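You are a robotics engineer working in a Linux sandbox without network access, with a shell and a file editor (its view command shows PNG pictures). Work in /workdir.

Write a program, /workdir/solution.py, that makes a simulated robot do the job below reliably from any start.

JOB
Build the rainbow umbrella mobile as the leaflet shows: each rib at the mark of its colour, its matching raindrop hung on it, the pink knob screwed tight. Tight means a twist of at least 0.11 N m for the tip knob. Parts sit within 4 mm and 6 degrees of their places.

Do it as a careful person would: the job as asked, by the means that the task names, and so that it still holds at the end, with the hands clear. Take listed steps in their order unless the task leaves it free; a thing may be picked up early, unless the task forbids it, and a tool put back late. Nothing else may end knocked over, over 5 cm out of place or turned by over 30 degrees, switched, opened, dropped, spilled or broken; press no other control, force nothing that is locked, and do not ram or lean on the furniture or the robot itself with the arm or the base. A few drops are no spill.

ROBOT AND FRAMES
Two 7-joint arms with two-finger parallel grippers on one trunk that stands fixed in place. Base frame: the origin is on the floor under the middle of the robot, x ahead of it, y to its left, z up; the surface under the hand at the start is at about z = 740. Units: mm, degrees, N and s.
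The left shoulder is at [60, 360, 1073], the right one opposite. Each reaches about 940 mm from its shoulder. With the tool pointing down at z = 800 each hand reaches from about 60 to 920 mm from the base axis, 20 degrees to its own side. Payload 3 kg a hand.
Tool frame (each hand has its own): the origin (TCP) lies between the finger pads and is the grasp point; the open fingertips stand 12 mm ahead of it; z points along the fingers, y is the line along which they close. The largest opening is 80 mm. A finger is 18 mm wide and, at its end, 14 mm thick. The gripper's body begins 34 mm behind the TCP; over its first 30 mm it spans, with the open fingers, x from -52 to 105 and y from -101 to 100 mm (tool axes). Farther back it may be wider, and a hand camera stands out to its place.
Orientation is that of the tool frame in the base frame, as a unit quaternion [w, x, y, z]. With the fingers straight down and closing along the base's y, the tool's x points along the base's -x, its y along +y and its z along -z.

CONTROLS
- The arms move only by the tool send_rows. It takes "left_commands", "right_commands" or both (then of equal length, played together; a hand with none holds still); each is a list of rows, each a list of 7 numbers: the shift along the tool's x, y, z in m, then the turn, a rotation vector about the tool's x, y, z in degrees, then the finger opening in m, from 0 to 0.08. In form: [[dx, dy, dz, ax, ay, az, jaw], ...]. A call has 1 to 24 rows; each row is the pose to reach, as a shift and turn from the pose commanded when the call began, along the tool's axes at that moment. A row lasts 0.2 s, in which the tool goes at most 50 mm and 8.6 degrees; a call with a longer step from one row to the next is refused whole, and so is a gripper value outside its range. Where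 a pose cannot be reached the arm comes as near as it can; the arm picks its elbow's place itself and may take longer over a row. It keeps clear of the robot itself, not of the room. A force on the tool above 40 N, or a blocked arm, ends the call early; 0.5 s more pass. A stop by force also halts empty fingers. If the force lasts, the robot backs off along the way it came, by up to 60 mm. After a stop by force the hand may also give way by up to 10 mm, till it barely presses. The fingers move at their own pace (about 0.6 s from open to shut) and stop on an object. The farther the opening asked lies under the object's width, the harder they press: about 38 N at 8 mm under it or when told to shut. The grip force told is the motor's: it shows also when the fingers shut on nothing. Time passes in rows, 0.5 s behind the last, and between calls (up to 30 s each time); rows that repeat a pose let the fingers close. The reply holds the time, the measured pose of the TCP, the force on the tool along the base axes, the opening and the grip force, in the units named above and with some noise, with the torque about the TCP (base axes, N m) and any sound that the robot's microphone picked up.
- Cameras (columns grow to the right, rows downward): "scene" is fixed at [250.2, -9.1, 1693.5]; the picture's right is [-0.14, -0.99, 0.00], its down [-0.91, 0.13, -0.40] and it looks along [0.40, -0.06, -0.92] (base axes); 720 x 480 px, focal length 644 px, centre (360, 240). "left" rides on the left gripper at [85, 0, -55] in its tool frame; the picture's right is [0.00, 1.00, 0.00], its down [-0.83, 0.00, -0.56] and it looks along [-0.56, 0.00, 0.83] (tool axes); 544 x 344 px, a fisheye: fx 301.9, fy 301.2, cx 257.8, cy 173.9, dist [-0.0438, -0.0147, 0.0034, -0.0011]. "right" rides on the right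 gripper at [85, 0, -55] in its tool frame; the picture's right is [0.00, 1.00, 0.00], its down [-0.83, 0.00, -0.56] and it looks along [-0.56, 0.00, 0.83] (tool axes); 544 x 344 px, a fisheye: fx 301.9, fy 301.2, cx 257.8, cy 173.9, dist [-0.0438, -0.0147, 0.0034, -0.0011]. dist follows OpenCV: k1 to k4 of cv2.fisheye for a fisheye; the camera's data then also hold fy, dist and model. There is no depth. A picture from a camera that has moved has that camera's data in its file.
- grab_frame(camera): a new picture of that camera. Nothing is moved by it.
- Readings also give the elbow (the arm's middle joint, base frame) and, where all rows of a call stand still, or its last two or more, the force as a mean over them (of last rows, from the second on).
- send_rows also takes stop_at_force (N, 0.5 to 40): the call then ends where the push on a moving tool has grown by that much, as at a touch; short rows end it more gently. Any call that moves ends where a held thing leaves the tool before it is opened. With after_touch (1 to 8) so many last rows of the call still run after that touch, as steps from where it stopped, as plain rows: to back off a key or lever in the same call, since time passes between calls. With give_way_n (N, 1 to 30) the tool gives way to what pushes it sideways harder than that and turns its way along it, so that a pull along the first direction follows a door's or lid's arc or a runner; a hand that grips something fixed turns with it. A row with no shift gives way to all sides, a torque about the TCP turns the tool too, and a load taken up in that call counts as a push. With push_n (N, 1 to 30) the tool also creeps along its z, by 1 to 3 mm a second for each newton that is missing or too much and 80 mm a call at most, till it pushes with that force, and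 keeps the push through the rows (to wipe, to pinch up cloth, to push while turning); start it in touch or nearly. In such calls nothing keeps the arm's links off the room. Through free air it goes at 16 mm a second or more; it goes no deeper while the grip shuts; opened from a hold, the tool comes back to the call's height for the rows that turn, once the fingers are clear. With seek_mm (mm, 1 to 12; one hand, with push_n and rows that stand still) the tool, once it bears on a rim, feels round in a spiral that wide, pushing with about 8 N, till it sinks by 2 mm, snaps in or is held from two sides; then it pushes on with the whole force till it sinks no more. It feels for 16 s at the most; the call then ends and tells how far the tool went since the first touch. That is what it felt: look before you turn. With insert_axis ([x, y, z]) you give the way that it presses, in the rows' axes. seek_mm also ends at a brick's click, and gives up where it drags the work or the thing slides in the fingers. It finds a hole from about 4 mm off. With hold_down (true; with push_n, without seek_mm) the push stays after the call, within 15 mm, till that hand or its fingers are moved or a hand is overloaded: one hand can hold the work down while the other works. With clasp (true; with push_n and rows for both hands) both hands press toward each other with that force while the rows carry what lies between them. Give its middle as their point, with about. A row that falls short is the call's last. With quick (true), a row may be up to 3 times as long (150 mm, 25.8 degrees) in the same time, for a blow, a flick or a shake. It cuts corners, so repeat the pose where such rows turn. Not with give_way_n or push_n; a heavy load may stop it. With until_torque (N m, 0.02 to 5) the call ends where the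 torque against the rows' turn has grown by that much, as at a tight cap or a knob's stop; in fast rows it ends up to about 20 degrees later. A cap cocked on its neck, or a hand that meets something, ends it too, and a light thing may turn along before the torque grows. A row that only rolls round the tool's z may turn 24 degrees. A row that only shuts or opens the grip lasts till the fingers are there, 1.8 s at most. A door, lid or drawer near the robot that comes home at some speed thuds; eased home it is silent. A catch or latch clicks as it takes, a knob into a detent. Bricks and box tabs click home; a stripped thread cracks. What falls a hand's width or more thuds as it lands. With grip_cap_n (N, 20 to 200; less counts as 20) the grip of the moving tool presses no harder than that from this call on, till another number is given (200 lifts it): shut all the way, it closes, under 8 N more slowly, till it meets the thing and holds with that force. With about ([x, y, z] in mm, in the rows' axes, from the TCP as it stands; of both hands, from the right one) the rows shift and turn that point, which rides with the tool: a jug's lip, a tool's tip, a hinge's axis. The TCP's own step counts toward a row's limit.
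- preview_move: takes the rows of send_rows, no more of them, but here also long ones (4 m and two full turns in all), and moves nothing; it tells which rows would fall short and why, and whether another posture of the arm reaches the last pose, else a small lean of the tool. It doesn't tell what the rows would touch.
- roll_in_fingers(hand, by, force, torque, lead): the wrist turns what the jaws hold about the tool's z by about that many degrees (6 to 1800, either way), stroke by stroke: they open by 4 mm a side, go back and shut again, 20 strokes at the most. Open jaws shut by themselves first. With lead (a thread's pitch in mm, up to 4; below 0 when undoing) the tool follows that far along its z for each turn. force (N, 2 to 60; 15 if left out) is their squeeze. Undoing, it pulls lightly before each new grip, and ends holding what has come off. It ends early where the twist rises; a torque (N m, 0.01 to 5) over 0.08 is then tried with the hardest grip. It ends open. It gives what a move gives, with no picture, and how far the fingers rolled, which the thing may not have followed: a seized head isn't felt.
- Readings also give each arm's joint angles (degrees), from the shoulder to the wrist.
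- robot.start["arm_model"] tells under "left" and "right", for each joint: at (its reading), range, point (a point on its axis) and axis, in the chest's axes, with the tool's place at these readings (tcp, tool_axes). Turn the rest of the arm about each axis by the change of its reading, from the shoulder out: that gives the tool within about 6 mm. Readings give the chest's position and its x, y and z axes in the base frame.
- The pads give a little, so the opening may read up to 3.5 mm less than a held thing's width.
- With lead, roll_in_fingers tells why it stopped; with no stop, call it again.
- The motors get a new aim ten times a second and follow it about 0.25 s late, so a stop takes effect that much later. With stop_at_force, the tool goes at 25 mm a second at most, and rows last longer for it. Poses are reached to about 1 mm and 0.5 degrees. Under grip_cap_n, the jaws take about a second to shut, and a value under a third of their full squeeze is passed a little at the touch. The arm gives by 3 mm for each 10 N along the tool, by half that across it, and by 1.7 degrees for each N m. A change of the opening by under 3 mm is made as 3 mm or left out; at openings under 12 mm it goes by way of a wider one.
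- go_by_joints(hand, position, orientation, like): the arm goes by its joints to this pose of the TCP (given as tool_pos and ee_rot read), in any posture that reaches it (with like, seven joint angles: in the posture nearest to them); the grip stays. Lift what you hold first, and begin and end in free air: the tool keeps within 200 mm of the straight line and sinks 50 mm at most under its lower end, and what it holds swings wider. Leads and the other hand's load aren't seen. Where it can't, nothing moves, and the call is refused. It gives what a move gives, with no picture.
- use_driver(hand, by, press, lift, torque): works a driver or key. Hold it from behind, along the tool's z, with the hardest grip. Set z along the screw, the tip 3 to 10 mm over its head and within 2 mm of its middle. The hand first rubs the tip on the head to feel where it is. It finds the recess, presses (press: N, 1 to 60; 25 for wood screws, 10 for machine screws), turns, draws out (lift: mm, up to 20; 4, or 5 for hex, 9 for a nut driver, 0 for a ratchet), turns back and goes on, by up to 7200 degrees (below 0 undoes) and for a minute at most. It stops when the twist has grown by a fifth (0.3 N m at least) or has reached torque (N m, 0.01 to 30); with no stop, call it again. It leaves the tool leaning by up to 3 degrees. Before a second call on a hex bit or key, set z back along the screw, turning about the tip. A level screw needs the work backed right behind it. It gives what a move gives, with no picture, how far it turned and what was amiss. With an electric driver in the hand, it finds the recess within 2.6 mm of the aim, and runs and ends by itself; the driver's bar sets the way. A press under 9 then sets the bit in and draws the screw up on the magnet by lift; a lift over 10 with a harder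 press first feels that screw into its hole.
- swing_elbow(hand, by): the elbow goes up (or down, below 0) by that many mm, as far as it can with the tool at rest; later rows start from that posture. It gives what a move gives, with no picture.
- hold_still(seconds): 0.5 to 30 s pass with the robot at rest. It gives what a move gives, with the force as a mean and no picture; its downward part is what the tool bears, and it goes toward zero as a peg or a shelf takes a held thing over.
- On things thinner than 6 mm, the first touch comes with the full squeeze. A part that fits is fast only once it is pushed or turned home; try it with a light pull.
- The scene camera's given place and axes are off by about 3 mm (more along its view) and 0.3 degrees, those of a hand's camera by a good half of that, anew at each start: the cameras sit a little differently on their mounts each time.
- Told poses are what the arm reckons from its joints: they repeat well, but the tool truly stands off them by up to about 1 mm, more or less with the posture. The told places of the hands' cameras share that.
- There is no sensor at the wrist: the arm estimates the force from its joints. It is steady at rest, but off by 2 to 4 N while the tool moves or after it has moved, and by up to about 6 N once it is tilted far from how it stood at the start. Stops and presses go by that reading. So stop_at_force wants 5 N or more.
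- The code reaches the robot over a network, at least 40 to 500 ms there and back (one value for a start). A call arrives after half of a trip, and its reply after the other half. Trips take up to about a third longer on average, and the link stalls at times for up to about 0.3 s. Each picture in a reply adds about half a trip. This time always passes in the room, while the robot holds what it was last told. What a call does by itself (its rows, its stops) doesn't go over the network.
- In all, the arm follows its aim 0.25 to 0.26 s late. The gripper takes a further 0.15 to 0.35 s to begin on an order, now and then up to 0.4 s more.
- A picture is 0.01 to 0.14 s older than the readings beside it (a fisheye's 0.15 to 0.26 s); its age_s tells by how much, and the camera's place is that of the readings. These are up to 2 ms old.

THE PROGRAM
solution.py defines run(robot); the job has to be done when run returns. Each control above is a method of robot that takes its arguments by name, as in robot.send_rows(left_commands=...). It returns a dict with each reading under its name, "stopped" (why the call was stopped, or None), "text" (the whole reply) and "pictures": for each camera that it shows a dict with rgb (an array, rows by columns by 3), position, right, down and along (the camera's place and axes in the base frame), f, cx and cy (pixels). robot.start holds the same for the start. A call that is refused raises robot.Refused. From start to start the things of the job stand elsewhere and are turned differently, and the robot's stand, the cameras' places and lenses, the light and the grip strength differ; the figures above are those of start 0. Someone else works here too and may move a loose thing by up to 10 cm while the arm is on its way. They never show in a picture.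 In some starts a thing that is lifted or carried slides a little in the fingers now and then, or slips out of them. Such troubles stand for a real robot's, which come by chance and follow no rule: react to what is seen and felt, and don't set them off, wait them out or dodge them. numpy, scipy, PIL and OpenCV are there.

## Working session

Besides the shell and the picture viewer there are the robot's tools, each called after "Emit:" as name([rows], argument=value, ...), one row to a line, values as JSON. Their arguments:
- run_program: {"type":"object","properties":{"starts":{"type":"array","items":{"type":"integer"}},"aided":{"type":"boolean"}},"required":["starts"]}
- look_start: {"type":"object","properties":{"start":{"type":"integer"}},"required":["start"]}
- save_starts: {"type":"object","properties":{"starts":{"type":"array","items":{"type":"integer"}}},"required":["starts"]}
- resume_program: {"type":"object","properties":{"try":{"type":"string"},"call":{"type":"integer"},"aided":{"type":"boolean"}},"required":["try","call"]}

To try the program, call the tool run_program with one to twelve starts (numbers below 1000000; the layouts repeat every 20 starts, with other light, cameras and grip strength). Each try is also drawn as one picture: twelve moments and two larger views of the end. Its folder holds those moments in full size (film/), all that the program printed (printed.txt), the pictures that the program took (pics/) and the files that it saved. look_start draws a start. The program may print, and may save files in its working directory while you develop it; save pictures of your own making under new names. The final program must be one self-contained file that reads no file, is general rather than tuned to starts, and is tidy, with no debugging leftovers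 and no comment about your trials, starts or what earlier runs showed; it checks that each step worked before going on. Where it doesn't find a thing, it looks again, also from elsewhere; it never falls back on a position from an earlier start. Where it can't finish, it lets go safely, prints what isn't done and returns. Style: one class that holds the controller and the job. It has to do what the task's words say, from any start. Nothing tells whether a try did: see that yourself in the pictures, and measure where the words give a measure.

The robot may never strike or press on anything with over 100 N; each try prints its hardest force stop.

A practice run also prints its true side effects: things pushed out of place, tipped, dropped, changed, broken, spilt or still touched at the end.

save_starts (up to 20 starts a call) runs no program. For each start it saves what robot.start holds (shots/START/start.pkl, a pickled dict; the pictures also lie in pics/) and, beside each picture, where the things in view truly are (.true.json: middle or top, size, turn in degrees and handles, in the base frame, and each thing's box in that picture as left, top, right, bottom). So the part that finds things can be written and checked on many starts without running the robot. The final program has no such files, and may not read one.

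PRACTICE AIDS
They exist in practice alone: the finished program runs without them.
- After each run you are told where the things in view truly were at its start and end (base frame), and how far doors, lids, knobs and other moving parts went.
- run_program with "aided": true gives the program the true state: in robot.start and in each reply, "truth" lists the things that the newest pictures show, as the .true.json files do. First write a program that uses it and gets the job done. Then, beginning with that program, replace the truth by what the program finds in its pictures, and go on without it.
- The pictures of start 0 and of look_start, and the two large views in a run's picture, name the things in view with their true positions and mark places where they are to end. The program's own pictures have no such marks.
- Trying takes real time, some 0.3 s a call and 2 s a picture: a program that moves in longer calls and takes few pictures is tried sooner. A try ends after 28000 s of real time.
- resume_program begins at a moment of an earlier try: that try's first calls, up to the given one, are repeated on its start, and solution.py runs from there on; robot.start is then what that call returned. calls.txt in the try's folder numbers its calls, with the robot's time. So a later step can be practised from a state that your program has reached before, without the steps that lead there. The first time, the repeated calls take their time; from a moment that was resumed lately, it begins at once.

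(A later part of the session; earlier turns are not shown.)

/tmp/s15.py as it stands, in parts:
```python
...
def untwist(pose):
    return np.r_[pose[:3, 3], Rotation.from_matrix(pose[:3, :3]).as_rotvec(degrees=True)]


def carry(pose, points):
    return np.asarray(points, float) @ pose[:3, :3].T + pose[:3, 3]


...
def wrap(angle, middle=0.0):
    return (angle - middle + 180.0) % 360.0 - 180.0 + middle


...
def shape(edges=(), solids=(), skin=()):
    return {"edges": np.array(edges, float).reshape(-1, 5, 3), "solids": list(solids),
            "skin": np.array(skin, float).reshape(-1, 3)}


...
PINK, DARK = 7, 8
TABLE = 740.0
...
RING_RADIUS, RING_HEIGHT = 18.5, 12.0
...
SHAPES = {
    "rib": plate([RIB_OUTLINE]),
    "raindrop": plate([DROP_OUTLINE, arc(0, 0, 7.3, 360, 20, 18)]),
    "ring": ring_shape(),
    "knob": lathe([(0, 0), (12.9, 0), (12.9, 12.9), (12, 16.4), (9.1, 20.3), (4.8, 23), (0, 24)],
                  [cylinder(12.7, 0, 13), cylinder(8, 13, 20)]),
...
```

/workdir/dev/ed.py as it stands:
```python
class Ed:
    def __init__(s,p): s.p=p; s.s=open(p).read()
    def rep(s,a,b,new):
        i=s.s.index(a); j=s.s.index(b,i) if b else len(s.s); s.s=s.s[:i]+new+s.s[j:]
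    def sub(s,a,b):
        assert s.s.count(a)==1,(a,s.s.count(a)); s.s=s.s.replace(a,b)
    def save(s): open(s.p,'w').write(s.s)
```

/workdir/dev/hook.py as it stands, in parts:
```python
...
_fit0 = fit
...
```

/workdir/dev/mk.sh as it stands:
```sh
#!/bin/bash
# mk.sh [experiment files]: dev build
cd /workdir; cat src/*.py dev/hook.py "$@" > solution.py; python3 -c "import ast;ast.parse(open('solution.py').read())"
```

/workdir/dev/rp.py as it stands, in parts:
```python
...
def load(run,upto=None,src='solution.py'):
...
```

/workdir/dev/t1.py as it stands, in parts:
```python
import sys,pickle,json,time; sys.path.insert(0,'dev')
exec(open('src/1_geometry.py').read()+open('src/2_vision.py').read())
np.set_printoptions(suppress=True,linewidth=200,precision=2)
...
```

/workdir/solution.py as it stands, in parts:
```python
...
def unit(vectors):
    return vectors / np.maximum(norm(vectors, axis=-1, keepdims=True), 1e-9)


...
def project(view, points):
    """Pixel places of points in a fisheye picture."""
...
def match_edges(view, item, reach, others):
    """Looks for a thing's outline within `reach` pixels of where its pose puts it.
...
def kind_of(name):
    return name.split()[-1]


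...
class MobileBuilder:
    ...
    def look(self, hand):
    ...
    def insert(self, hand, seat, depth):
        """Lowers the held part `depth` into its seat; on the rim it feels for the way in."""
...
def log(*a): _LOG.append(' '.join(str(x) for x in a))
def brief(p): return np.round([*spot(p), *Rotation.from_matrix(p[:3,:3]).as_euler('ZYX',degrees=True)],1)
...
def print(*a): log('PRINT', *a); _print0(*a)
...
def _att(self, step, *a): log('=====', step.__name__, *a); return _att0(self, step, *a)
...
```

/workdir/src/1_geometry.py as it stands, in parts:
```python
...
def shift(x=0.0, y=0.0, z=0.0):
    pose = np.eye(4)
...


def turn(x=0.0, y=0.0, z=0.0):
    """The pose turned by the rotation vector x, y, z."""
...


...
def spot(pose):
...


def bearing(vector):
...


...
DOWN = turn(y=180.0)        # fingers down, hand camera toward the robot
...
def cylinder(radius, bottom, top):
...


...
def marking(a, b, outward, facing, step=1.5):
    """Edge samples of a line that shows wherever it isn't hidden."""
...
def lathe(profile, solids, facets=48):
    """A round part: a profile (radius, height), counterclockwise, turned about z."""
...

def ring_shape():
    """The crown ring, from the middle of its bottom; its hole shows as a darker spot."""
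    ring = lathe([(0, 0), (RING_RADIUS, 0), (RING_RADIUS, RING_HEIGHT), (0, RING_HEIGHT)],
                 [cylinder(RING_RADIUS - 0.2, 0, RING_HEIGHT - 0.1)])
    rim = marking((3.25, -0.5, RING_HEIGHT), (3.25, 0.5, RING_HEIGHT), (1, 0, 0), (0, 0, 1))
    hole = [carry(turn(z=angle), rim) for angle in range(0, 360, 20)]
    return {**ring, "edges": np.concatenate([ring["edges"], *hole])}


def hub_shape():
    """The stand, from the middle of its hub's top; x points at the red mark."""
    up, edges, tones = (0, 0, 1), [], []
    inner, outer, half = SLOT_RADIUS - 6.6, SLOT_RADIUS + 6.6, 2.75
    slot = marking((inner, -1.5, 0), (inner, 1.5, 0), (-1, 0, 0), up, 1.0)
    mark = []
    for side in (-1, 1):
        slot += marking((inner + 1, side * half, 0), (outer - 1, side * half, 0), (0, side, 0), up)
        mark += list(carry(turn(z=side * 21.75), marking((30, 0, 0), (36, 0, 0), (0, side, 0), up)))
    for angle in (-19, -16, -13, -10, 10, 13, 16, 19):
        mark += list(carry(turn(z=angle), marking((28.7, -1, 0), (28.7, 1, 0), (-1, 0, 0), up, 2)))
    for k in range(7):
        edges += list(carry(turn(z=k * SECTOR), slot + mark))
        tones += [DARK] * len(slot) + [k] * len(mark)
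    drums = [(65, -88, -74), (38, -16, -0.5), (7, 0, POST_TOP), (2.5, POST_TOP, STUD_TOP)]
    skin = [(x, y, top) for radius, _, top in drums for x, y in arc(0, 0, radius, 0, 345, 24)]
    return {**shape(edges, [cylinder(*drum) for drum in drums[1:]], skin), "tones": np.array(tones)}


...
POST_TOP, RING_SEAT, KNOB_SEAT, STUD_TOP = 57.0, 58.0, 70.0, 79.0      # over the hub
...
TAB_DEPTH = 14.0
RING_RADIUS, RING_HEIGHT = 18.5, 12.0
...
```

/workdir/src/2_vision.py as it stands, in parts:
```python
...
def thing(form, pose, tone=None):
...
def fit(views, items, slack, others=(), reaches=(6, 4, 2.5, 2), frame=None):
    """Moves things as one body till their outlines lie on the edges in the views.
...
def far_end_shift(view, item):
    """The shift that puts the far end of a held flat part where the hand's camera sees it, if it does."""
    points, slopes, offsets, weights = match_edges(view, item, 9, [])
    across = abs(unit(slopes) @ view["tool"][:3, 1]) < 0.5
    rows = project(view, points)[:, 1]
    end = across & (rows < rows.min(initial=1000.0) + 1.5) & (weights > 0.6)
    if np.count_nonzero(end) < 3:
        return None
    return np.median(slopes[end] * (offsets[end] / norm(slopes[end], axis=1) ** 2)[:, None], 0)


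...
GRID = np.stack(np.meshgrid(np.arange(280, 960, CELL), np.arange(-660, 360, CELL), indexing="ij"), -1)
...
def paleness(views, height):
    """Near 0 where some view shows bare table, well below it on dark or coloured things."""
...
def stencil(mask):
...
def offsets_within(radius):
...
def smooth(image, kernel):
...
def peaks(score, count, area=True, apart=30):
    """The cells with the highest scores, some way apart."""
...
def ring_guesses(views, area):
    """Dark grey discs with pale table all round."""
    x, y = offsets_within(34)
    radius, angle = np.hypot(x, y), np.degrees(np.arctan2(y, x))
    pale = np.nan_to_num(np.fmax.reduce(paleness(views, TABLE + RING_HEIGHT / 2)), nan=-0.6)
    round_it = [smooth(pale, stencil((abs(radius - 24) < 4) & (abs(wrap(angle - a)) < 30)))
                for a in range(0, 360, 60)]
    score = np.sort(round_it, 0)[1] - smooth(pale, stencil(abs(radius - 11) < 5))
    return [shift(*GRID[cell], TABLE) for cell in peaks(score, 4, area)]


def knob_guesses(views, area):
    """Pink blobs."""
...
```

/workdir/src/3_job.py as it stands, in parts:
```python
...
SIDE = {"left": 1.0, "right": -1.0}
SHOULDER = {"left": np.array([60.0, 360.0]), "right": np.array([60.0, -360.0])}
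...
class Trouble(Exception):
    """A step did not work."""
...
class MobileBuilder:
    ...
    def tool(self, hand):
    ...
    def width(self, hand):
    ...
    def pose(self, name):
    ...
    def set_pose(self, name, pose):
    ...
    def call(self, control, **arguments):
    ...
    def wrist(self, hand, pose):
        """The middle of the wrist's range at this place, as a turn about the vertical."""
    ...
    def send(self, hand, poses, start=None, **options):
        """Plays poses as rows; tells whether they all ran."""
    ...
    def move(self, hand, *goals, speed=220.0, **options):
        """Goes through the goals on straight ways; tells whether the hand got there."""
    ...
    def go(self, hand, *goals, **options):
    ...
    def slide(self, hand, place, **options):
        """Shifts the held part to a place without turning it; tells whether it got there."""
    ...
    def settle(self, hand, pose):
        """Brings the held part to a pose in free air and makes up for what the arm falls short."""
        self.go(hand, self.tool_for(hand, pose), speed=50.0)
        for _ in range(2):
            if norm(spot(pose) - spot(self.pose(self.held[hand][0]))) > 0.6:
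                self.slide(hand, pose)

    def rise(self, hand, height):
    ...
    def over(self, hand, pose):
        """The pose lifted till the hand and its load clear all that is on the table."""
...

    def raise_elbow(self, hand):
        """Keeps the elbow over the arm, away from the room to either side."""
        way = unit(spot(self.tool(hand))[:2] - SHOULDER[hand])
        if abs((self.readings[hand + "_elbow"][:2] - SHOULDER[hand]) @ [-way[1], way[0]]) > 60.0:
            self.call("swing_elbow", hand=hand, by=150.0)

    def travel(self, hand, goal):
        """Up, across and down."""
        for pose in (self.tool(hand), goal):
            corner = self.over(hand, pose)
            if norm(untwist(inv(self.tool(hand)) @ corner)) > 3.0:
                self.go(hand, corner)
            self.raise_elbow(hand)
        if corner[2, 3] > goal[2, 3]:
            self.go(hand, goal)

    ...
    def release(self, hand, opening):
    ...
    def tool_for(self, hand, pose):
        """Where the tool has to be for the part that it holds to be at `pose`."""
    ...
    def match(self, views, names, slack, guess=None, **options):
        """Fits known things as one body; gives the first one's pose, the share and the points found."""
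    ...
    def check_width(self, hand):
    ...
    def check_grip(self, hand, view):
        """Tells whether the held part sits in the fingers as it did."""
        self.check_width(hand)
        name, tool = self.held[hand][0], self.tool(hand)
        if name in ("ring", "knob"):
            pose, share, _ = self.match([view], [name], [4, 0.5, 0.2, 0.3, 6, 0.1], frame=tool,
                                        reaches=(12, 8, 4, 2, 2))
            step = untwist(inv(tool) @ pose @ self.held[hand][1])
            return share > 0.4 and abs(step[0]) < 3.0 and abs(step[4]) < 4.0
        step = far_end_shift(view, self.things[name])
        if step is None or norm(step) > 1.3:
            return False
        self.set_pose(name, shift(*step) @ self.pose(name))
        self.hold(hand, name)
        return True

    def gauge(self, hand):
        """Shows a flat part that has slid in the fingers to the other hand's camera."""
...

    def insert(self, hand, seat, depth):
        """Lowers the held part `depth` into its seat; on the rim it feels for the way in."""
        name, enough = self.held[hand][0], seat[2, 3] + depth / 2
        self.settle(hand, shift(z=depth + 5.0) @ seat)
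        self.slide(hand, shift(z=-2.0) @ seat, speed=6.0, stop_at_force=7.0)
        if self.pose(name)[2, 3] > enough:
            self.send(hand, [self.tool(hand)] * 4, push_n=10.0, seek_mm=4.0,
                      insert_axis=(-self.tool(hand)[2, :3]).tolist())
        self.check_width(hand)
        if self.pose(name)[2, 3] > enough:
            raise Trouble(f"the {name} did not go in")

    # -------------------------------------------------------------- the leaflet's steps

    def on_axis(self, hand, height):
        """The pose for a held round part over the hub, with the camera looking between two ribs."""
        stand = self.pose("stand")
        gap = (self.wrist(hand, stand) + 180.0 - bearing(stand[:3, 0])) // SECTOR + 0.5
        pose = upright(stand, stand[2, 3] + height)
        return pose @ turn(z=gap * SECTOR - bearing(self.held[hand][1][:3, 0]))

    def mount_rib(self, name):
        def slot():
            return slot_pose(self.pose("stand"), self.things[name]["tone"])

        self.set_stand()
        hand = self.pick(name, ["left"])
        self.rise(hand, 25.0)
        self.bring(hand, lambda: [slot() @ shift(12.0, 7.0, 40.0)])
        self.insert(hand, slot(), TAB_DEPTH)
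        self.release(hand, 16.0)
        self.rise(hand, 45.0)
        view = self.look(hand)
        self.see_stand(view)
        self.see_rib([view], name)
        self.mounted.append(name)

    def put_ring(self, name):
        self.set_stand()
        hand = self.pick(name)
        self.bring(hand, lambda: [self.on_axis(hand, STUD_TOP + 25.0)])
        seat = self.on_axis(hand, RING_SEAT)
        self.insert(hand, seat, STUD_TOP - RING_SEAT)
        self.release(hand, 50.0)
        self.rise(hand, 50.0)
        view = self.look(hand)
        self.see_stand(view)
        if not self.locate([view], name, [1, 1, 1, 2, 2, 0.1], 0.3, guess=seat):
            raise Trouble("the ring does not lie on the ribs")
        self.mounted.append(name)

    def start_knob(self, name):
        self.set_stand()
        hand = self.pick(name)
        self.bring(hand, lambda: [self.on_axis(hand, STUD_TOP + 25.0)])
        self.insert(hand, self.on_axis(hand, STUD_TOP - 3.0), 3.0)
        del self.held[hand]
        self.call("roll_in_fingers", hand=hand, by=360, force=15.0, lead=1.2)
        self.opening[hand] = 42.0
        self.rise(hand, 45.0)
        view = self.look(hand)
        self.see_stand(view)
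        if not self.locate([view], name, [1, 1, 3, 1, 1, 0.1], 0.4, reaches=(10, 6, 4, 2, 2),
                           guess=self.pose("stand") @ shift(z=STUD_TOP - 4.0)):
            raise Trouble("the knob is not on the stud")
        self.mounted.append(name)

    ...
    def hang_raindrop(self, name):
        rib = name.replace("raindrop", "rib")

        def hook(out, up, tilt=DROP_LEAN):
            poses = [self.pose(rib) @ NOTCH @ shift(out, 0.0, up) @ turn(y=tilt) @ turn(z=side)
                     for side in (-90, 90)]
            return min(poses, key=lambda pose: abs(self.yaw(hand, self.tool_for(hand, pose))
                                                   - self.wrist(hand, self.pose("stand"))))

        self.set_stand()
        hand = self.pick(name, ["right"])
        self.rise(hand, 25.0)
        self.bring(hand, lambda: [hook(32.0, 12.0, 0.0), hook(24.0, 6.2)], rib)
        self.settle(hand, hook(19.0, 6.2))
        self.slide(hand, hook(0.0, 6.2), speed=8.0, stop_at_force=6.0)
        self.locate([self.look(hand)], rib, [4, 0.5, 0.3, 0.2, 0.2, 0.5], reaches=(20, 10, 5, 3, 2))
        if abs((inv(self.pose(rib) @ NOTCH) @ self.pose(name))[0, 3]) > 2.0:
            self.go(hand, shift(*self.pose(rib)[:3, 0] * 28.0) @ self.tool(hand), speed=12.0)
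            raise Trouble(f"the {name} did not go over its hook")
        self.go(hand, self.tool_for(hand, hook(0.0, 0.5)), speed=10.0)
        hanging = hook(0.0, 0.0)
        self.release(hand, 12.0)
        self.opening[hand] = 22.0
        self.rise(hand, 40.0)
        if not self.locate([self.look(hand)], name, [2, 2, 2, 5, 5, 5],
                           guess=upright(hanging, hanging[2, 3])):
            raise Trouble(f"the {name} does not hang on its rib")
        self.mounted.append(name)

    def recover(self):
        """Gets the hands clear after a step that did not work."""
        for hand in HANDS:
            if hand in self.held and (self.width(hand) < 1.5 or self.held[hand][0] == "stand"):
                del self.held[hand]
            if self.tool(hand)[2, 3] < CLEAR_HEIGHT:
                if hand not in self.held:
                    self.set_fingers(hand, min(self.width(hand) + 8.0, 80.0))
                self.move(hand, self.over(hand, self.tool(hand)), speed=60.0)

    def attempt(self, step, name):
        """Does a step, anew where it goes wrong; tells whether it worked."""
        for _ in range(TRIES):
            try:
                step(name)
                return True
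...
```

```bash
cd /workdir && cat > dev/ds.py <<'E'
"""views from recorded runs, with the builder's state just before each"""
import pickle,glob,numpy as np
def ns(src='solution.py'):
    G={}; exec(open(src).read(),G); return G
def views(G,run,want=lambda b,i:True):
    rec=pickle.load(open(run+'/rec.pkl','rb')); st=pickle.load(open(run+'/states.pkl','rb'))
    rd={}
    for i,(name,kw,rep) in enumerate(rec):
        rd.update(rep)
        if name!='grab_frame' or i-1 not in st: continue
        class Rb:
            start=rd; Refused=RuntimeError
            def grab_frame(s,camera): return rep
        b=G['MobileBuilder'](Rb()); G['_B'].clear()
        vars(b).update(st[i-1])
        for t in b.things.values():
            if isinstance(t['shape'],str): t['shape']=G['SHAPES'][t['shape']]
        if want(b,i): yield i,b,b.look(kw['camera']),rep
E
cat > dev/fe.py <<'E'
import sys; sys.path.insert(0,'dev')
from ds import *
G=ns(); globals().update({k:G[k] for k in('match_edges','unit','project','norm','kind_of')})
for run in sorted(glob.glob('runs/015_*')):
    out=[]
    for i,b,v,rep in views(G,run,lambda b,i:b.held):
        h=v['hand']
        if h not in b.held or kind_of(b.held[h][0]) not in('rib','raindrop'): continue
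        item=b.things[b.held[h][0]]
        points, slopes, offsets, weights = match_edges(v, item, 9, [])
        across = abs(unit(slopes) @ v["tool"][:3, 1]) < 0.5
        rows = project(v, points)[:, 1]
        end = across & (rows < rows.min(initial=1000.0) + 1.5)
        w=weights[end]; o=offsets[end]
        if (w>0.6).sum()<3 or abs(np.median(o[w>0.6]))>3.3: out.append(f"#{i} {b.held[h][0]} w{np.round(w,2)} o{np.round(o,1)}")
    print(run,*out,sep='\n  ')
E
python3 dev/fe.py | cut -c1-200
```

```text
runs/015_start200
runs/015_start201
  #72 orange rib w[0.4  0.66 0.41 0.74] o[-1.  -1.  -1.  -1.2]
  #79 orange rib w[0.27 0.32 0.52 0.  ] o[-0.4 -0.5 -1.  -9.2]
  #86 orange rib w[0.32 0.24 0.4  0.  ] o[-0.2 -0.1 -0.2 -9.2]
  #94 orange rib w[0.43 0.32 0.38 0.  ] o[ 0.6  1.   0.6 -9.2]
  #101 orange rib w[0.31 0.31 0.35 0.  ] o[-0.2 -0.2 -0.1 -9.2]
  #108 orange rib w[0.36 0.36 0.32 0.39] o[1.1 1.1 0.7 1.1]
  #116 orange rib w[0.48 0.53 0.59 0.66] o[0.1 0.  0.1 0.2]
runs/015_start204
  #324 green raindrop w[0.   0.52 1.   1.  ] o[-8.8 -0.1 -0.2 -0.3]
runs/015_start207
runs/015_start209
runs/015_start211
  #126 green rib w[0.41 0.43 0.43 0.42] o[0.1 0.  0.  0.1]
  #135 green rib w[] o[]
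runs/015_start212
  #76 orange rib w[1. 1. 1. 1.] o[-3.6 -3.7 -3.6 -3.6]
runs/015_start216
```

```bash
cd /workdir && cat > dev/rh.py <<'E'
import sys; sys.path.insert(0,'dev')
from ds import *
G=ns(); globals().update({k:v for k,v in G.items() if not k.startswith('__') and k not in('print','run','views')})
hole=shape(SHAPES['ring']['edges'][-18:])
for run in sorted(glob.glob('runs/01[25]_*')):
    for i,b,v,rep in views(G,run,lambda b,i:any(n=='ring' for n,_ in b.held.values())):
        h=v['hand']; tool=b.tool(h)
        m,share,n=_fit0([v],[thing(hole,b.pose('ring'),DARK)],[4,2,0.1,0.1,0.1,0.1],frame=tool,reaches=(12,8,4,2))
        m2,share2,n2=_fit0([v],[b.things['ring']],[4, 0.5, 0.2, 0.3, 6, 0.1],frame=tool,reaches=(12,8,4,2,2))
        t=[t for t in rep.get('truth',[]) if 'ring' in t['name']]
        tr=carry(inv(tool),t[0]['centre']) if t else None
        print(run[5:],i,untwist(inv(tool)@m@tool)[:2],round(share,2),'|',untwist(inv(tool)@m2@tool)[[0,4]],round(share2,2),'true',tr,t[0]['tilt'])
E
python3 dev/rh.py | cut -c1-200
```

```text
012_start100 151 [1.9  0.46] 1.0 | [1.32 1.76] 0.69 true [-0.55 -0.16  8.5 ] 1
012_start100 153 [-0.31  0.7 ] 1.0 | [-0.23 -0.16] 0.71 true [-1.39  0.03  7.7 ] 0
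012_start109 153 [ 0.74 -0.18] 1.0 | [0.41 0.74] 0.9 true [-1.82  0.23  8.5 ] 1
012_start109 155 [-0.16 -0.01] 1.0 | [-0.04 -0.21] 0.93 true [-1.41 -0.27  8.  ] 1
012_start111 27 [0.52 0.64] 1.0 | [ 0.74 -0.56] 0.89 true [-1.49 -0.03  8.6 ] 1
012_start111 184 [-1.78  0.1 ] 1.0 | [-1.4  -0.88] 0.76 true [-3.27 -0.09  8.62] 1
012_start111 186 [0.68 0.77] 1.0 | [0.53 0.48] 0.83 true [-3.29  0.91  9.78] 0
012_start111 199 [0.7  0.76] 1.0 | [ 0.74 -0.19] 0.74 true [-1.32  0.04  8.2 ] 0
012_start111 201 [-0.02  0.53] 1.0 | [-0.01 -0.03] 0.8 true [-0.64  0.57  8.39] 0
012_start116 166 [-0.58  0.81] 1.0 | [-0.96  0.97] 0.82 true [-1.1 -0.9  8.6] 0
012_start116 168 [0.38 0.56] 1.0 | [ 0.57 -0.13] 0.72 true [-1.25 -1.21  8.8 ] 0
015_start200 175 [-1.32  0.23] 1.0 | [-1.38  0.28] 0.77 true [-2.   -0.38  8.31] 1
015_start200 177 [-0.76  0.2 ] 1.0 | [-0.85  0.5 ] 0.88 true [-1.9  -0.4   7.81] 1
015_start204 205 [ 0.53 -1.14] 1.0 | [ 0.46 -0.07] 0.69 true [-0.11 -0.25  8.6 ] 0
015_start204 207 [ 0.14 -0.86] 1.0 | [ 0.28 -0.33] 0.76 true [-0.24 -0.45  8.3 ] 0
015_start207 190 [ 1.29 -0.37] 1.0 | [1.06 0.41] 0.91 true [ 0.68 -0.29  8.4 ] 0
015_start207 192 [ 0.52 -0.66] 0.94 | [ 0.55 -0.08] 0.82 true [ 0.3  -0.23  7.8 ] 0
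015_start209 175 [0.33 0.04] 1.0 | [0.18 0.04] 0.95 true [-1.59 -0.28  9.  ] 0
015_start209 177 [ 0.45 -0.  ] 1.0 | [ 0.34 -0.12] 0.8 true [-2.46  0.18  9.7 ] 0
015_start212 184 [-0.38 -0.23] 1.0 | [-0.21 -0.24] 0.73 true [-2.02 -0.1   8.1 ] 0
015_start212 186 [-0.23 -0.15] 1.0 | [-0.11 -0.4 ] 0.72 true [-1.53  0.05  8.4 ] 0
015_start216 209 [ 4.28 -0.68] 1.0 | [3.44 5.9 ] 0.45 true [-0.8  -0.28 10.2 ] 0
```

```bash
cd /workdir && cat > dev/rg.py <<'E'
import sys; sys.path.insert(0,'dev')
from ds import *
import cv2
G=ns(); globals().update({k:v for k,v in G.items() if not k.startswith('__') and k not in('print','run','views')})
for i,b,v,rep in views(G,'runs/015_start216',lambda b,i:i==217):
    x, y = offsets_within(34)
    radius, angle = np.hypot(x, y), np.degrees(np.arctan2(y, x))
    pale = np.nan_to_num(np.fmax.reduce(paleness([v], TABLE + RING_HEIGHT / 2)), nan=-0.6)
    round_it = [smooth(pale, stencil((abs(radius - 24) < 4) & (abs(wrap(angle - a)) < 30))) for a in range(0, 360, 60)]
    score = np.sort(round_it, 0)[1] - smooth(pale, stencil(abs(radius - 11) < 5))
    for c in peaks(score,8,b.area): print(GRID[c],score[c])
    print(GRID[b.area].min(0),GRID[b.area].max(0))
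    im=np.hstack([np.clip(pale*100+200,0,255),np.clip(score*150+100,0,255)])[130:280,:].astype(np.uint8)
    cv2.imwrite('v/a.png',cv2.resize(np.hstack([im[:,:200],im[:,510:710]]),None,fx=3,fy=3))
E
python3 dev/rg.py
```

```text
[ 734. -408.] 0.9163673
[ 648. -408.] 0.88937354
[ 558. -408.] 0.8749701
[ 742. -308.] 0.69177365
[ 592. -482.] 0.62588423
[ 680. -478.] 0.59169436
[ 484. -192.] 0.46788454
[ 618. -182.] 0.44601297
[ 450. -644.] [928. 234.]
```

View /workdir/v/a.png

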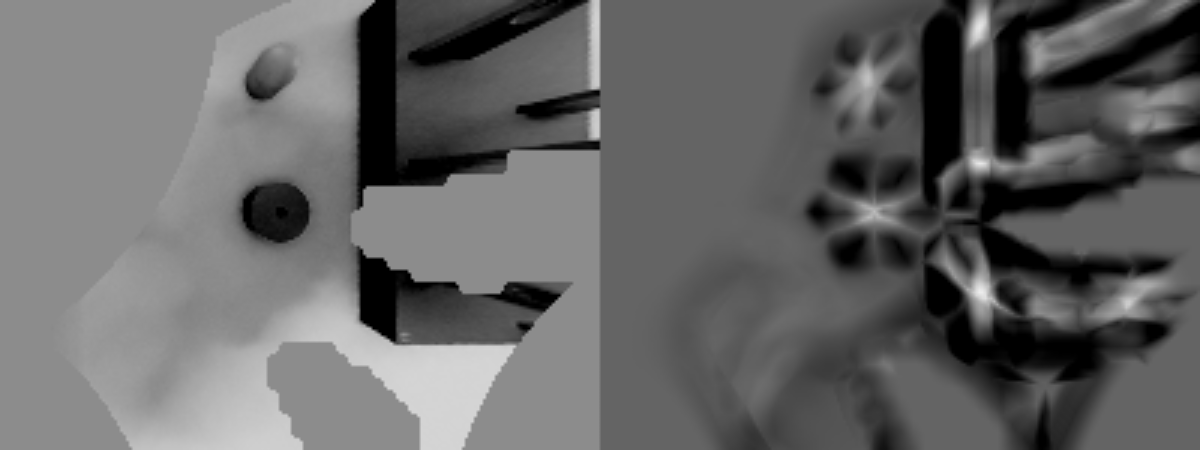

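```bash
cd /workdir && cat > dev/fin.py <<'E'
"""true errors of the hung raindrops, from the last truth that shows each"""
import pickle,sys,glob,numpy as np
np.set_printoptions(suppress=True,precision=1,linewidth=200)
def wrap(a,p=180): return (a+p/2)%p-p/2
for run in sorted(glob.glob('runs/'+sys.argv[1])):
    rec=pickle.load(open(run+'/rec.pkl','rb')); st=pickle.load(open(run+'/states.pkl','rb'))
    last=st[max(st)]; out=[]
    for nm in last['mounted']:
        if 'raindrop' not in nm: continue
        i=min(k for k in st if nm in st[k]['mounted'])
        P=st[i]['things'][nm]['pose']; Rb=st[i]['things'][nm.replace('raindrop','rib')]['pose']
        rel=np.linalg.inv(Rb)@P
        est=wrap(np.degrees(np.arctan2(rel[1,0],rel[0,0]))-90)
        T=rec[i][2].get('truth')
        if not T: out.append(f"{nm[:3]} est {est:.1f}"); continue
        d=min((t for t in T if 'drop' in t['name'] and 'rack' not in t['name']),key=lambda t:np.linalg.norm(np.array(t['centre'])-P[:3,3]))
        c=Rb[:3,:3]@(40.8,0,23)+Rb[:3,3]
        r=min((t for t in T if 'rib' in t['name'] and 'rack' not in t['name']),key=lambda t:np.linalg.norm(np.array(t['centre'])-c))
        out.append(f"{nm[:3]} {wrap(d['yaw']-r['yaw']-90):.0f}/{est:.1f} t{d['tilt']} x{rel[0,3]-80.6:.1f}")
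    print(run[5:],*out,sep=' | ')
E
python3 dev/fin.py '015_*';python3 dev/fin.py '01[23]_*'; awk '/===== hang_raindrop blue/,/===== hang_raindrop purple/' runs/015_start204/log.txt | grep -v "fit.* stand" | cut -c1-150 | sed -n '9,30p'
```

```text
015_start200 | red 0/-0.5 t2 x2.3 | ora -2/0.3 t2 x2.9 | yel 0/1.1 t1 x2.5 | gre 3/4.1 t4 x2.3 | tea 1/1.5 t2 x2.7 | blu 0/0.4 t2 x2.6 | pur 1/-0.1 t2 x2.4
015_start201
015_start204 | red -1/-1.9 t2 x2.0 | ora -3/-0.1 t2 x2.5 | yel 0/0.1 t2 x2.6 | gre -1/-0.4 t2 x2.8 | tea 0/-0.5 t2 x2.8 | blu 5/3.4 t2 x1.7 | pur 2/1.3 t2 x-0.0
015_start207 | red -1/-0.4 t2 x2.1 | ora 0/0.9 t2 x2.3 | yel 3/3.6 t6 x2.0 | gre 1/1.7 t2 x2.0 | tea 0/-1.7 t1 x2.3 | blu -5/-6.2 t3 x1.7 | pur -5/-5.3 t5 x2.0
015_start209
015_start211
015_start212
015_start216
012_start100 | blu 0/-0.5 t6 x2.3
012_start109
012_start111 | ora 3/3.9 t1 x2.2
012_start116 | red -3/-4.1 t4 x2.1 | ora -3/-3.9 t7 x2.3 | yel 0/-0.5 t3 x2.5 | tea 0/-0.3 t3 x2.5 | blu 0/0.4 t3 x2.3
013_start109 | red 2/1.4 t2 x1.2 | ora -1/-0.8 t2 x2.2 | yel 1/-0.1 t2 x1.6 | gre 0/-0.3 t2 x2.7
#370 send r 2  p [ 646.  -272.8  821.2] F [-3.   1.4  0. ] M 0.06 w 4.0 t 797.0 
#371 send r 4  p [ 645.8 -273.   846.5] F [-1.9  2.3 -1.5] M -0.17 w 4.0 t 798.4 
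#372 send r 6  p [ 644.9 -272.6 1014.7] F [ 0.1  1.8 -0.5] M -0.03 w 4.0 t 800.2 
#373 send r 12  p [ 450.5   34.2 1015.1] F [-0.7  1.2 -1. ] M -0.02 w 4.0 t 803.1 
#374 picture right
   far end [ 0.34 -0.    0.19]
   fit198 rib 5 x1 v1 d [-0.73 -0.63 -0.2   1.6  -0.17  0.26] share 0.99 n 135 at [481.6 -75.7 828.4 106.6   1.3   1.5]
#375 send r 9  p [450.1  34.4 863.8] F [-1.2  2.2 -0.7] M -0.04 w 3.8 t 805.9 
#376 picture right
   fit199 rib 5 x1 v2 d [ 0.11 -0.92 -0.66  1.47 -0.94  0.64] share 0.93 n 259 at [481.6 -74.8 827.9 107.    0.6   1.4]
   far end [0.84 0.   0.45]
#377 send r 3  p [452.4  30.8 865.5] F [-1.2  2.5 -0.6] M 0.02 w 3.8 t 807.3 
#378 send r 15 {'stop_at_force': 6.0} p [458.5  12.3 864.7] F [-1.1  2.1  0. ] M -0.06 w 3.8 t 810.9 
#379 picture right
   fit200 rib 5 x1 v1 d [-0.66 -0.26 -0.24 -0.05 -0.03 -0.38] share 0.89 n 118 at [482.1 -75.3 827.6 106.6   0.5   1.3]
#380 send r 5  p [458.3  11.9 860.7] F [-0.9  2.3  3.7] M 0.05 w 3.8 t 812.6 
#381 send r 2  p [458.3  11.8 859.9] F [-0.6  2.3  1.6] M 0.04 w 11.9 t 814.0 
#382 send r 5  p [456.4  21.8 898.2] F [-1.   2.7 -0.2] M 0.0 w 21.8 t 815.6 
#383 picture right
   fit201 raindrop 5 x1 v1 d [-1.08 -1.72 -0.48  1.63 -1.56  3.42] share 1.00 n 100 at [ 459.6    3.8  824.2 -160.    -1.6    1.6]
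===== hang_raindrop purple raindrop
```

```bash
cd /workdir && cat > dev/yw.py <<'E'
import pickle,sys,glob,numpy as np
from scipy.spatial.transform import Rotation as R
np.set_printoptions(suppress=True,precision=1,linewidth=200)
def wrap(a,p=180): return (a+p/2)%p-p/2
rows=[]
for run in sorted(glob.glob('runs/'+sys.argv[1])):
    rec=pickle.load(open(run+'/rec.pkl','rb')); st=pickle.load(open(run+'/states.pkl','rb'))
    for nm in st[max(st)]['mounted']:
        if 'raindrop' not in nm: continue
        i=min(k for k in st if nm in st[k]['mounted'])
        j=max(k for k in range(i) if any(v[0]==nm for v in st[k]['held'].values()))   # state before last held call
        hand,(n_,grip)=next(iter(st[j]['held'].items()))
        Rb=st[i]['things'][nm.replace('raindrop','rib')]['pose']; P=st[i]['things'][nm]['pose']
        def tool(k):
            r=rec[k][2]; w,x,y,z=r[hand+'_ee_rot']; T=np.eye(4); T[:3,:3]=R.from_quat([x,y,z,w]).as_matrix(); T[:3,3]=r[hand+'_tool_pos']; return T
        H=np.linalg.inv(Rb)@tool(j+1)@np.linalg.inv(grip); rel=np.linalg.inv(Rb)@P
        yaw=lambda M: wrap(np.degrees(np.arctan2(M[1,0],M[0,0]))-90)
        T2=np.linalg.inv(tool(j+2))@tool(j+3)
        F=Rb[:3,:3].T@(np.array(rec[j+1][2][hand+'_ft_force'])-rec[j+2][2][hand+'_ft_force'])
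        rows.append((abs(yaw(rel)),f"{run[9:]} {nm[:3]} held {H[:3,3]-(80.6,0,-2.2)} yaw {yaw(H):.1f} F{F} -> {rel[:3,3]-(80.6,0,-2.2)} yaw {yaw(rel):.1f} rise {T2[:3,3]} roll {np.degrees(Rb[2,1]):.1f}"))
for _,r in sorted(rows): print(r)
E
python3 dev/yw.py '015_*'
```

```text
start204 ora held [-0.8  0.   1. ] yaw -0.0 F[ 0.  -0.1 -0. ] -> [ 2.5  0.4 -0.4] yaw -0.1 rise [ -0.3   0.3 -39.9] roll -2.2
start200 pur held [0.4 0.  0.1] yaw 0.1 F[0.2 0.1 0. ] -> [ 2.4  0.3 -1. ] yaw -0.1 rise [ -0.1  -0.2 -40.3] roll -0.1
start204 yel held [ 0.4 -0.2  1.4] yaw 0.3 F[-0.6 -0.   0.2] -> [ 2.6  0.  -0.5] yaw 0.1 rise [  1.1   0.  -39.8] roll 0.2
start200 ora held [-0.6 -0.2 -0.2] yaw 0.1 F[ 0.2 -0.3 -0.1] -> [ 2.9 -0.3 -0.8] yaw 0.3 rise [ -0.   -0.  -40.6] roll -1.4
start204 gre held [-0.3  0.   0.1] yaw 0.0 F[-0.1  0.2  0.1] -> [ 2.8 -0.  -0.3] yaw -0.4 rise [ -0.   -0.7 -40.6] roll 0.2
start200 blu held [0.  0.  0.9] yaw -0.1 F[ 0.5 -0.   0.7] -> [ 2.6  0.2 -0.6] yaw 0.4 rise [  0.5  -0.2 -39.9] roll 0.3
start207 red held [ 0.4 -0.2  0.8] yaw 0.2 F[ 0.6 -0.3  0.1] -> [ 2.1  0.2 -1.4] yaw -0.4 rise [ -0.5   0.1 -39.9] roll 0.4
start204 tea held [-0.1  0.   1.3] yaw -0.1 F[-2.3 -0.4  1.3] -> [ 2.8  0.  -0.3] yaw -0.5 rise [  0.4   0.7 -40.3] roll 0.5
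start200 red held [ 0.4 -0.1  0.6] yaw 0.5 F[-0.5  0.2  0.2] -> [ 2.3 -0.3 -0.7] yaw -0.5 rise [ -0.3  -0.2 -40.1] roll -0.1
start207 ora held [-0.3  0.3  1.2] yaw 0.0 F[-0.4 -0.1 -0.3] -> [ 2.3  0.1 -1. ] yaw 0.9 rise [  0.4  -0.1 -39.8] roll 0.3
start200 yel held [ 0.2 -0.1  0.5] yaw 0.1 F[ 0.  -0.  -0.2] -> [ 2.5  0.3 -0.8] yaw 1.1 rise [ -0.1   0.6 -40.4] roll 0.0
start204 pur held [ 0.1 -0.4  0.9] yaw -0.2 F[-0.3  0.3  0.4] -> [-0.  -0.3  0.1] yaw 1.3 rise [  0.    0.1 -40.2] roll -0.4
start200 tea held [0.1 0.4 0.8] yaw -0.2 F[-1.2  1.2  0.5] -> [ 2.7  0.6 -0.2] yaw 1.5 rise [  0.2   0.8 -39.7] roll 0.3
start207 tea held [-0.  -0.2  0.8] yaw -0.0 F[-0.  -0.4 -0. ] -> [ 2.3 -0.1 -1.2] yaw -1.7 rise [ -0.5  -0.1 -39.6] roll -0.0
start207 gre held [-0.4  0.2  0.7] yaw 0.2 F[-1.4 -0.4  1. ] -> [ 2.   0.5 -1.2] yaw 1.7 rise [ -0.1  -0.5 -40.1] roll 1.2
start204 red held [ 0.2 -0.4  2.1] yaw 0.3 F[-0.8 -3.8 -0.9] -> [ 2.  -0.1 -0.6] yaw -1.9 rise [ -1.7   1.3 -37.4] roll -0.4
start204 blu held [0.2 0.4 1.7] yaw 0.1 F[0.1 0.3 2.1] -> [ 1.7 -1.1 -0.4] yaw 3.4 rise [ -0.2  -0.2 -39.6] roll 1.3
start207 yel held [-0.2  0.2  0.6] yaw 0.2 F[ 0.3 -0.9  1.5] -> [ 2.   1.  -0.9] yaw 3.6 rise [  0.3  -0.2 -40.5] roll 0.1
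start200 gre held [-0.3 -0.2  0.3] yaw -0.2 F[-1.9 -0.1  0.2] -> [ 2.3  0.1 -0.9] yaw 4.1 rise [ -0.1  -0.1 -40.1] roll 0.3
start207 pur held [0.4 0.3 0.6] yaw -0.2 F[-0.1  0.1 -0. ] -> [ 2.  -0.1 -0.5] yaw -5.3 rise [  0.1  -0.4 -40.2] roll -0.5
start207 blu held [-0.6 -0.2  0.9] yaw 0.1 F[-0.9 -0.1 -0.4] -> [ 1.7 -0.6 -0.9] yaw -6.2 rise [  0.1   0.1 -39.6] roll -0.5
```

```bash
cd /workdir && python3 - <<'E'
import pickle,numpy as np
for run,nms in(('015_start207',['yellow','blue','purple']),('015_start200',['green']),('015_start204',['blue'])):
    rec=pickle.load(open(f'runs/{run}/rec.pkl','rb')); st=pickle.load(open(f'runs/{run}/states.pkl','rb'))
    for c in nms:
        nm=c+' raindrop'; i=min(k for k in st if nm in st[k]['mounted']); P=st[i]['things'][nm]['pose']; o=[]
        for k in range(i,len(rec)):
            if rec[k][0]!='grab_frame': continue
            for t in rec[k][2]['truth']:
                if 'drop' in t['name'] and np.linalg.norm(np.array(t['centre'])-P[:3,3])<12: o.append((k,t['yaw'],t['tilt']))
        print(run,c,o[:12])
E
ls runs/015_start207; ls start0 start0/pics; python3 -c "
import json;d=json.load(open('shots/0/pics/000_scene.true.json')) if 0 else None"; ls shots | head -30
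```

```text
015_start207 yellow [(318, -69.0, 6), (322, -69.0, 6), (329, -69.0, 6), (331, -69.0, 6), (334, -69.0, 6), (338, -69.0, 6), (342, -69.0, 6), (348, -69.0, 6), (350, -69.0, 6), (354, -69.0, 6), (358, -69.0, 5), (362, -69.0, 5)]
015_start207 blue [(379, -102.0, 3), (383, -102.0, 3), (389, -102.0, 3), (391, -102.0, 3), (395, -102.0, 3), (399, -102.0, 2)]
015_start207 purple [(399, -50.0, 5)]
015_start200 green [(299, -117.0, 4), (304, -117.0, 4), (310, -117.0, 4), (312, -117.0, 4), (316, -117.0, 4), (320, -117.0, 4), (324, -117.0, 4), (331, -117.0, 4), (333, -117.0, 4), (338, -117.0, 4), (342, -117.0, 4), (346, -117.0, 4)]
015_start204 blue [(383, -159.0, 2), (387, -159.0, 2), (393, -159.0, 2), (395, -159.0, 2), (400, -159.0, 2), (404, -160.0, 2)]
calls.txt
film
film.png
log.txt
pics
printed.txt
rec.pkl
solution.py
states.pkl
start0:
pics

start0/pics:
000_left.json
000_left.png
000_right.json
000_right.png
000_scene.json
000_scene.png
0
1
10
11
12
13
14
15
16
17
18
19
2
3
4
5
6
7
8
9
```

```bash
cd /workdir && ls runs/015_start207/film; python3 -c "
from PIL import Image
im=Image.open('runs/015_start207/film.png'); print(im.size)
w,h=im.size; im.crop((0,int(h*0.55),w,h)).save('v/a.png')"
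```

```text
00_0s.png
01_25s.png
02_60s.png
03_85s.png
04_111s.png
05_144s.png
06_221s.png
07_277s.png
08_347s.png
09_506s.png
10_798s.png
11_924s.png
(1280, 1000)
```

View /workdir/v/a.png

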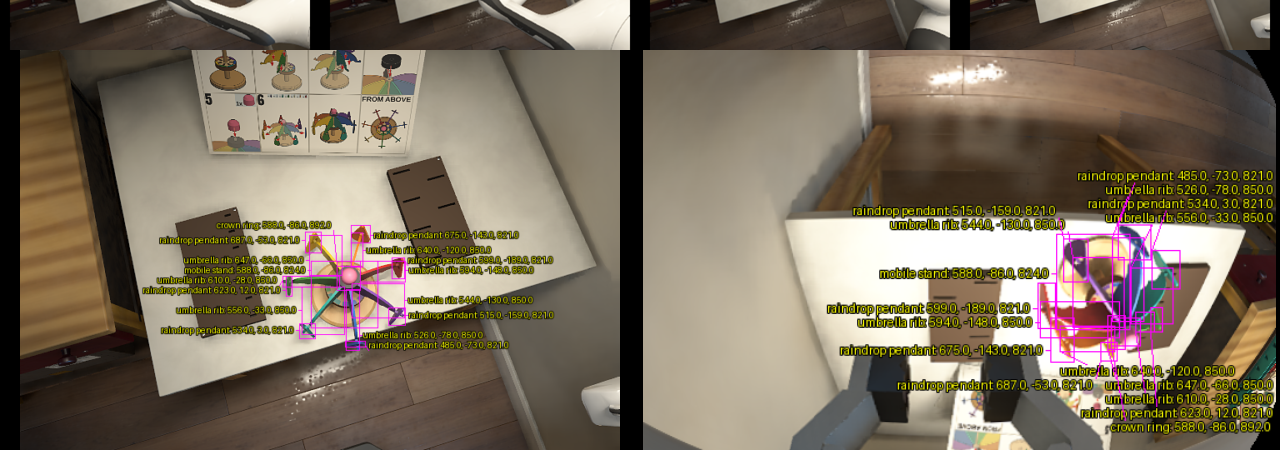

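```bash
cd /workdir && cat > /tmp/e.py <<'E'
import sys; sys.path.insert(0,'dev')
from ed import Ed
e=Ed('src/1_geometry.py')
e.rep('def ring_shape():','def hub_shape','''def hole_shape():
    """The crown ring's hole, which shows as a darker spot."""
    rim = marking((3.25, -0.5, RING_HEIGHT), (3.25, 0.5, RING_HEIGHT), (1, 0, 0), (0, 0, 1))
    return shape([carry(turn(z=angle), rim) for angle in range(0, 360, 20)])


def ring_shape():
    """The crown ring, from the middle of its bottom."""
    ring = lathe([(0, 0), (RING_RADIUS, 0), (RING_RADIUS, RING_HEIGHT), (0, RING_HEIGHT)],
                 [cylinder(RING_RADIUS - 0.2, 0, RING_HEIGHT - 0.1)])
    return {**ring, "edges": np.concatenate([ring["edges"], hole_shape()["edges"]])}


''')
e.save()
e=Ed('src/2_vision.py')
e.sub('''    end = across & (rows < rows.min(initial=1000.0) + 1.5) & (weights > 0.6)''','''    end = across & (rows < rows[across].min(initial=1000.0) + 1.5) & (weights > 0.2)''')
e.sub('(abs(radius - 24) < 4)','(abs(radius - 27) < 5)')
e.sub('''    return [shift(*GRID[cell], TABLE) for cell in peaks(score, 4, area)]


def knob''','''    return [shift(*GRID[cell], TABLE) for cell in peaks(score, 8, area)]


def knob''')
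e.save()
e=Ed('src/3_job.py')
e.rep('    def raise_elbow','    def travel','''    def straighten(self, hand):
        """Keeps the elbow in the arm's upright plane, away from the room to either side."""
        joints = self.readings[hand + "_joint angles"]
        if abs(joints[2]) > 15.0:
            toward = bearing(spot(self.tool(hand) @ shift(z=-210.0))[:2] - SHOULDER[hand])
            like = [float(-SIDE[hand] * toward), joints[1], 0.0, joints[3], 0.0, joints[5], joints[6]]
            self.call("go_by_joints", hand=hand, position=list(self.readings[hand + "_tool_pos"]),
                      orientation=list(self.readings[hand + "_ee_rot"]), like=like)

''')
e.sub('self.raise_elbow(hand)','self.straighten(hand)')
e.sub('''        self.go(hand, self.tool_for(hand, pose), speed=50.0)
''','''        self.go(hand, self.tool_for(hand, pose), speed=25.0, stop_at_force=8.0)
''')
e.rep('''        if name in ("ring", "knob"):
            pose, share, _ = self.match([view], [name], [4, 0.5''','''        step = far_end_shift(view, self.things[name])''','''        if name in ("ring", "knob"):
            item = {**self.things[name], "shape": hole_shape() if name == "ring" else SHAPES[name]}
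            motion, share, _ = fit([view], [item], [4, 1, 0.2, 0.2, 6 if name == "knob" else 0.2, 0.1],
                                   reaches=(12, 8, 4, 2, 2), frame=tool)
            step = untwist(inv(tool) @ motion @ tool)
            return share > 0.4 and abs(step[0]) < 3.0 and abs(step[4]) < 4.0
''')
e.rep('    def insert(self','    # -------------------------------------------------------------- the leaflet','''    def insert(self, hand, seat, depth):
        """Lowers the held part `depth` into its seat, feeling its way on a rim; tells whether it is in."""
        name, enough = self.held[hand][0], seat[2, 3] + depth / 2
        self.settle(hand, shift(z=depth + 5.0) @ seat)
        self.slide(hand, shift(z=-2.0) @ seat, speed=6.0, stop_at_force=7.0)
        if self.pose(name)[2, 3] > enough:
            self.send(hand, [self.tool(hand)] * 4, push_n=10.0, seek_mm=4.0,
                      insert_axis=(-self.tool(hand)[2, :3]).tolist())
        self.check_width(hand)
        return self.pose(name)[2, 3] <= enough

    def is_fast(self, hand):
        """Tries the held part with a light pull."""
        before = self.tool(hand)
        fast = not self.move(hand, shift(z=9.0) @ before, speed=6.0, stop_at_force=6.0)
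        self.check_width(hand)
        if fast:
            self.go(hand, before, speed=6.0)
        return fast

''')
e.sub('''        self.insert(hand, slot(), TAB_DEPTH)
        self.release(hand, 16.0)
        self.rise(hand, 45.0)
''','''        if not self.insert(hand, slot(), TAB_DEPTH):
            raise Trouble(f"the {name} did not go in")
        self.release(hand, 16.0)
        self.rise(hand, 60.0)
        self.go(hand, self.tool(hand) @ shift(y=-45.0))
''')
e.sub('''        self.insert(hand, seat, STUD_TOP - RING_SEAT)
''','''        if not self.insert(hand, seat, STUD_TOP - RING_SEAT):
            raise Trouble("the ring did not go over the stud")
''')
e.sub('''        self.insert(hand, self.on_axis(hand, STUD_TOP - 3.0), 3.0)
''','''        if not (self.insert(hand, self.on_axis(hand, STUD_TOP - 3.0), 3.0) or self.is_fast(hand)):
            raise Trouble("the knob did not take on the stud")
''')
e.sub('''        self.go(hand, self.tool_for(hand, hook(0.0, 0.5)), speed=10.0)
        hanging = hook(0.0, 0.0)
        self.release(hand, 12.0)
        self.opening[hand] = 22.0
        self.rise(hand, 40.0)
''','''        hanging = hook(0.0, 0.0)
        self.let_hang(hand, hook)
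''')
e.sub('''    def recover(self):''','''    def let_hang(self, hand, hook):
        self.go(hand, self.tool_for(hand, hook(0.0, 0.5)), speed=10.0)
        self.release(hand, 12.0)
        self.opening[hand] = 22.0
        self.rise(hand, 40.0)

    def recover(self):''')
e.sub('''            if hand in self.held and (self.width(hand) < 1.5 or self.held[hand][0] == "stand"):
                del self.held[hand]
''','''            if hand in self.held and (self.width(hand) < 1.5 or self.held[hand][0] == "stand"):
                name, grip = self.held.pop(hand)
                if name != "stand":
                    self.lost(hand, name, grip)
''')
e.sub('''                self.move(hand, self.over(hand, self.tool(hand)), speed=60.0)
''','''                self.move(hand, self.over(hand, self.tool(hand)), speed=60.0)
            if hand in self.held and kind_of(self.held[hand][0]) in ("rib", "raindrop"):
                self.gauge(hand)

    def lost(self, hand, name, grip):
        self.set_pose(name, self.taken_from[name] @ inv(grip))
''')
e.save()
E
python3 /tmp/e.py && cat > dev/x6.py <<'E'

def _let_hang(self, hand, hook):
    v = (len(self.mounted) + int(abs(self.robot.start['left_tool_pos'][0]) * 10)) % 4
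    log('VARIANT', 'ABCD'[v])
    self.go(hand, self.tool_for(hand, hook(-1.5, 0.5 if v < 2 else -0.7)), speed=10.0)
    inward = -unit(self.tool(hand)[:3, 1] * (self.tool(hand)[:3, 1] @ (spot(self.tool(hand)) - spot(self.pose('stand')))) * [1, 1, 0])
    self.release(hand, 12.0)
    if v in (1, 2):
        t = self.tool(hand)
        self.go(hand, shift(*4.0 * inward) @ t @ shift(z=-6.0), shift(*5.0 * inward) @ t @ shift(z=-16.0), speed=8.0)
        self.opening[hand] = 22.0
        self.rise(hand, 25.0)
    else:
        self.opening[hand] = 22.0
        self.rise(hand, 40.0)
MobileBuilder.let_hang = _let_hang
_lost0 = MobileBuilder.lost
def _lost(self, hand, name, grip):
    log('LOST', name, brief(self.pose(name)), 'taken', brief(self.taken_from[name]))
    x, y = spot(self.pose(name))[:2]
    self.opening[hand] = 60.0
    self.call('grab_frame', camera='scene')
    for dx, yaw in ((0, -40), (0, 40)):
        self.travel(hand, shift(x + dx, y, 980.0) @ turn(z=self.wrist(hand, self.pose(name)) + yaw + 57 * SIDE[hand]) @ DOWN); self.look(hand)
    _lost0(self, hand, name, grip)
MobileBuilder.lost = _lost
def _att2(self, step, *a):
    try: ok = _att(self, step, *a)
    except Exception: log(_tb.format_exc()); print('CRASH', step.__name__, *a); ok = False
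    if not ok and self.held: return False
    return ok or step.__name__ in ('hang_raindrop', 'mount_rib')
MobileBuilder.attempt = _att2
E
dev/mk.sh dev/x6.py; python3 -m pyflakes <(cat src/*.py) 2>/dev/null; cp solution.py /tmp/s16.py
```

```text
(no output)
```

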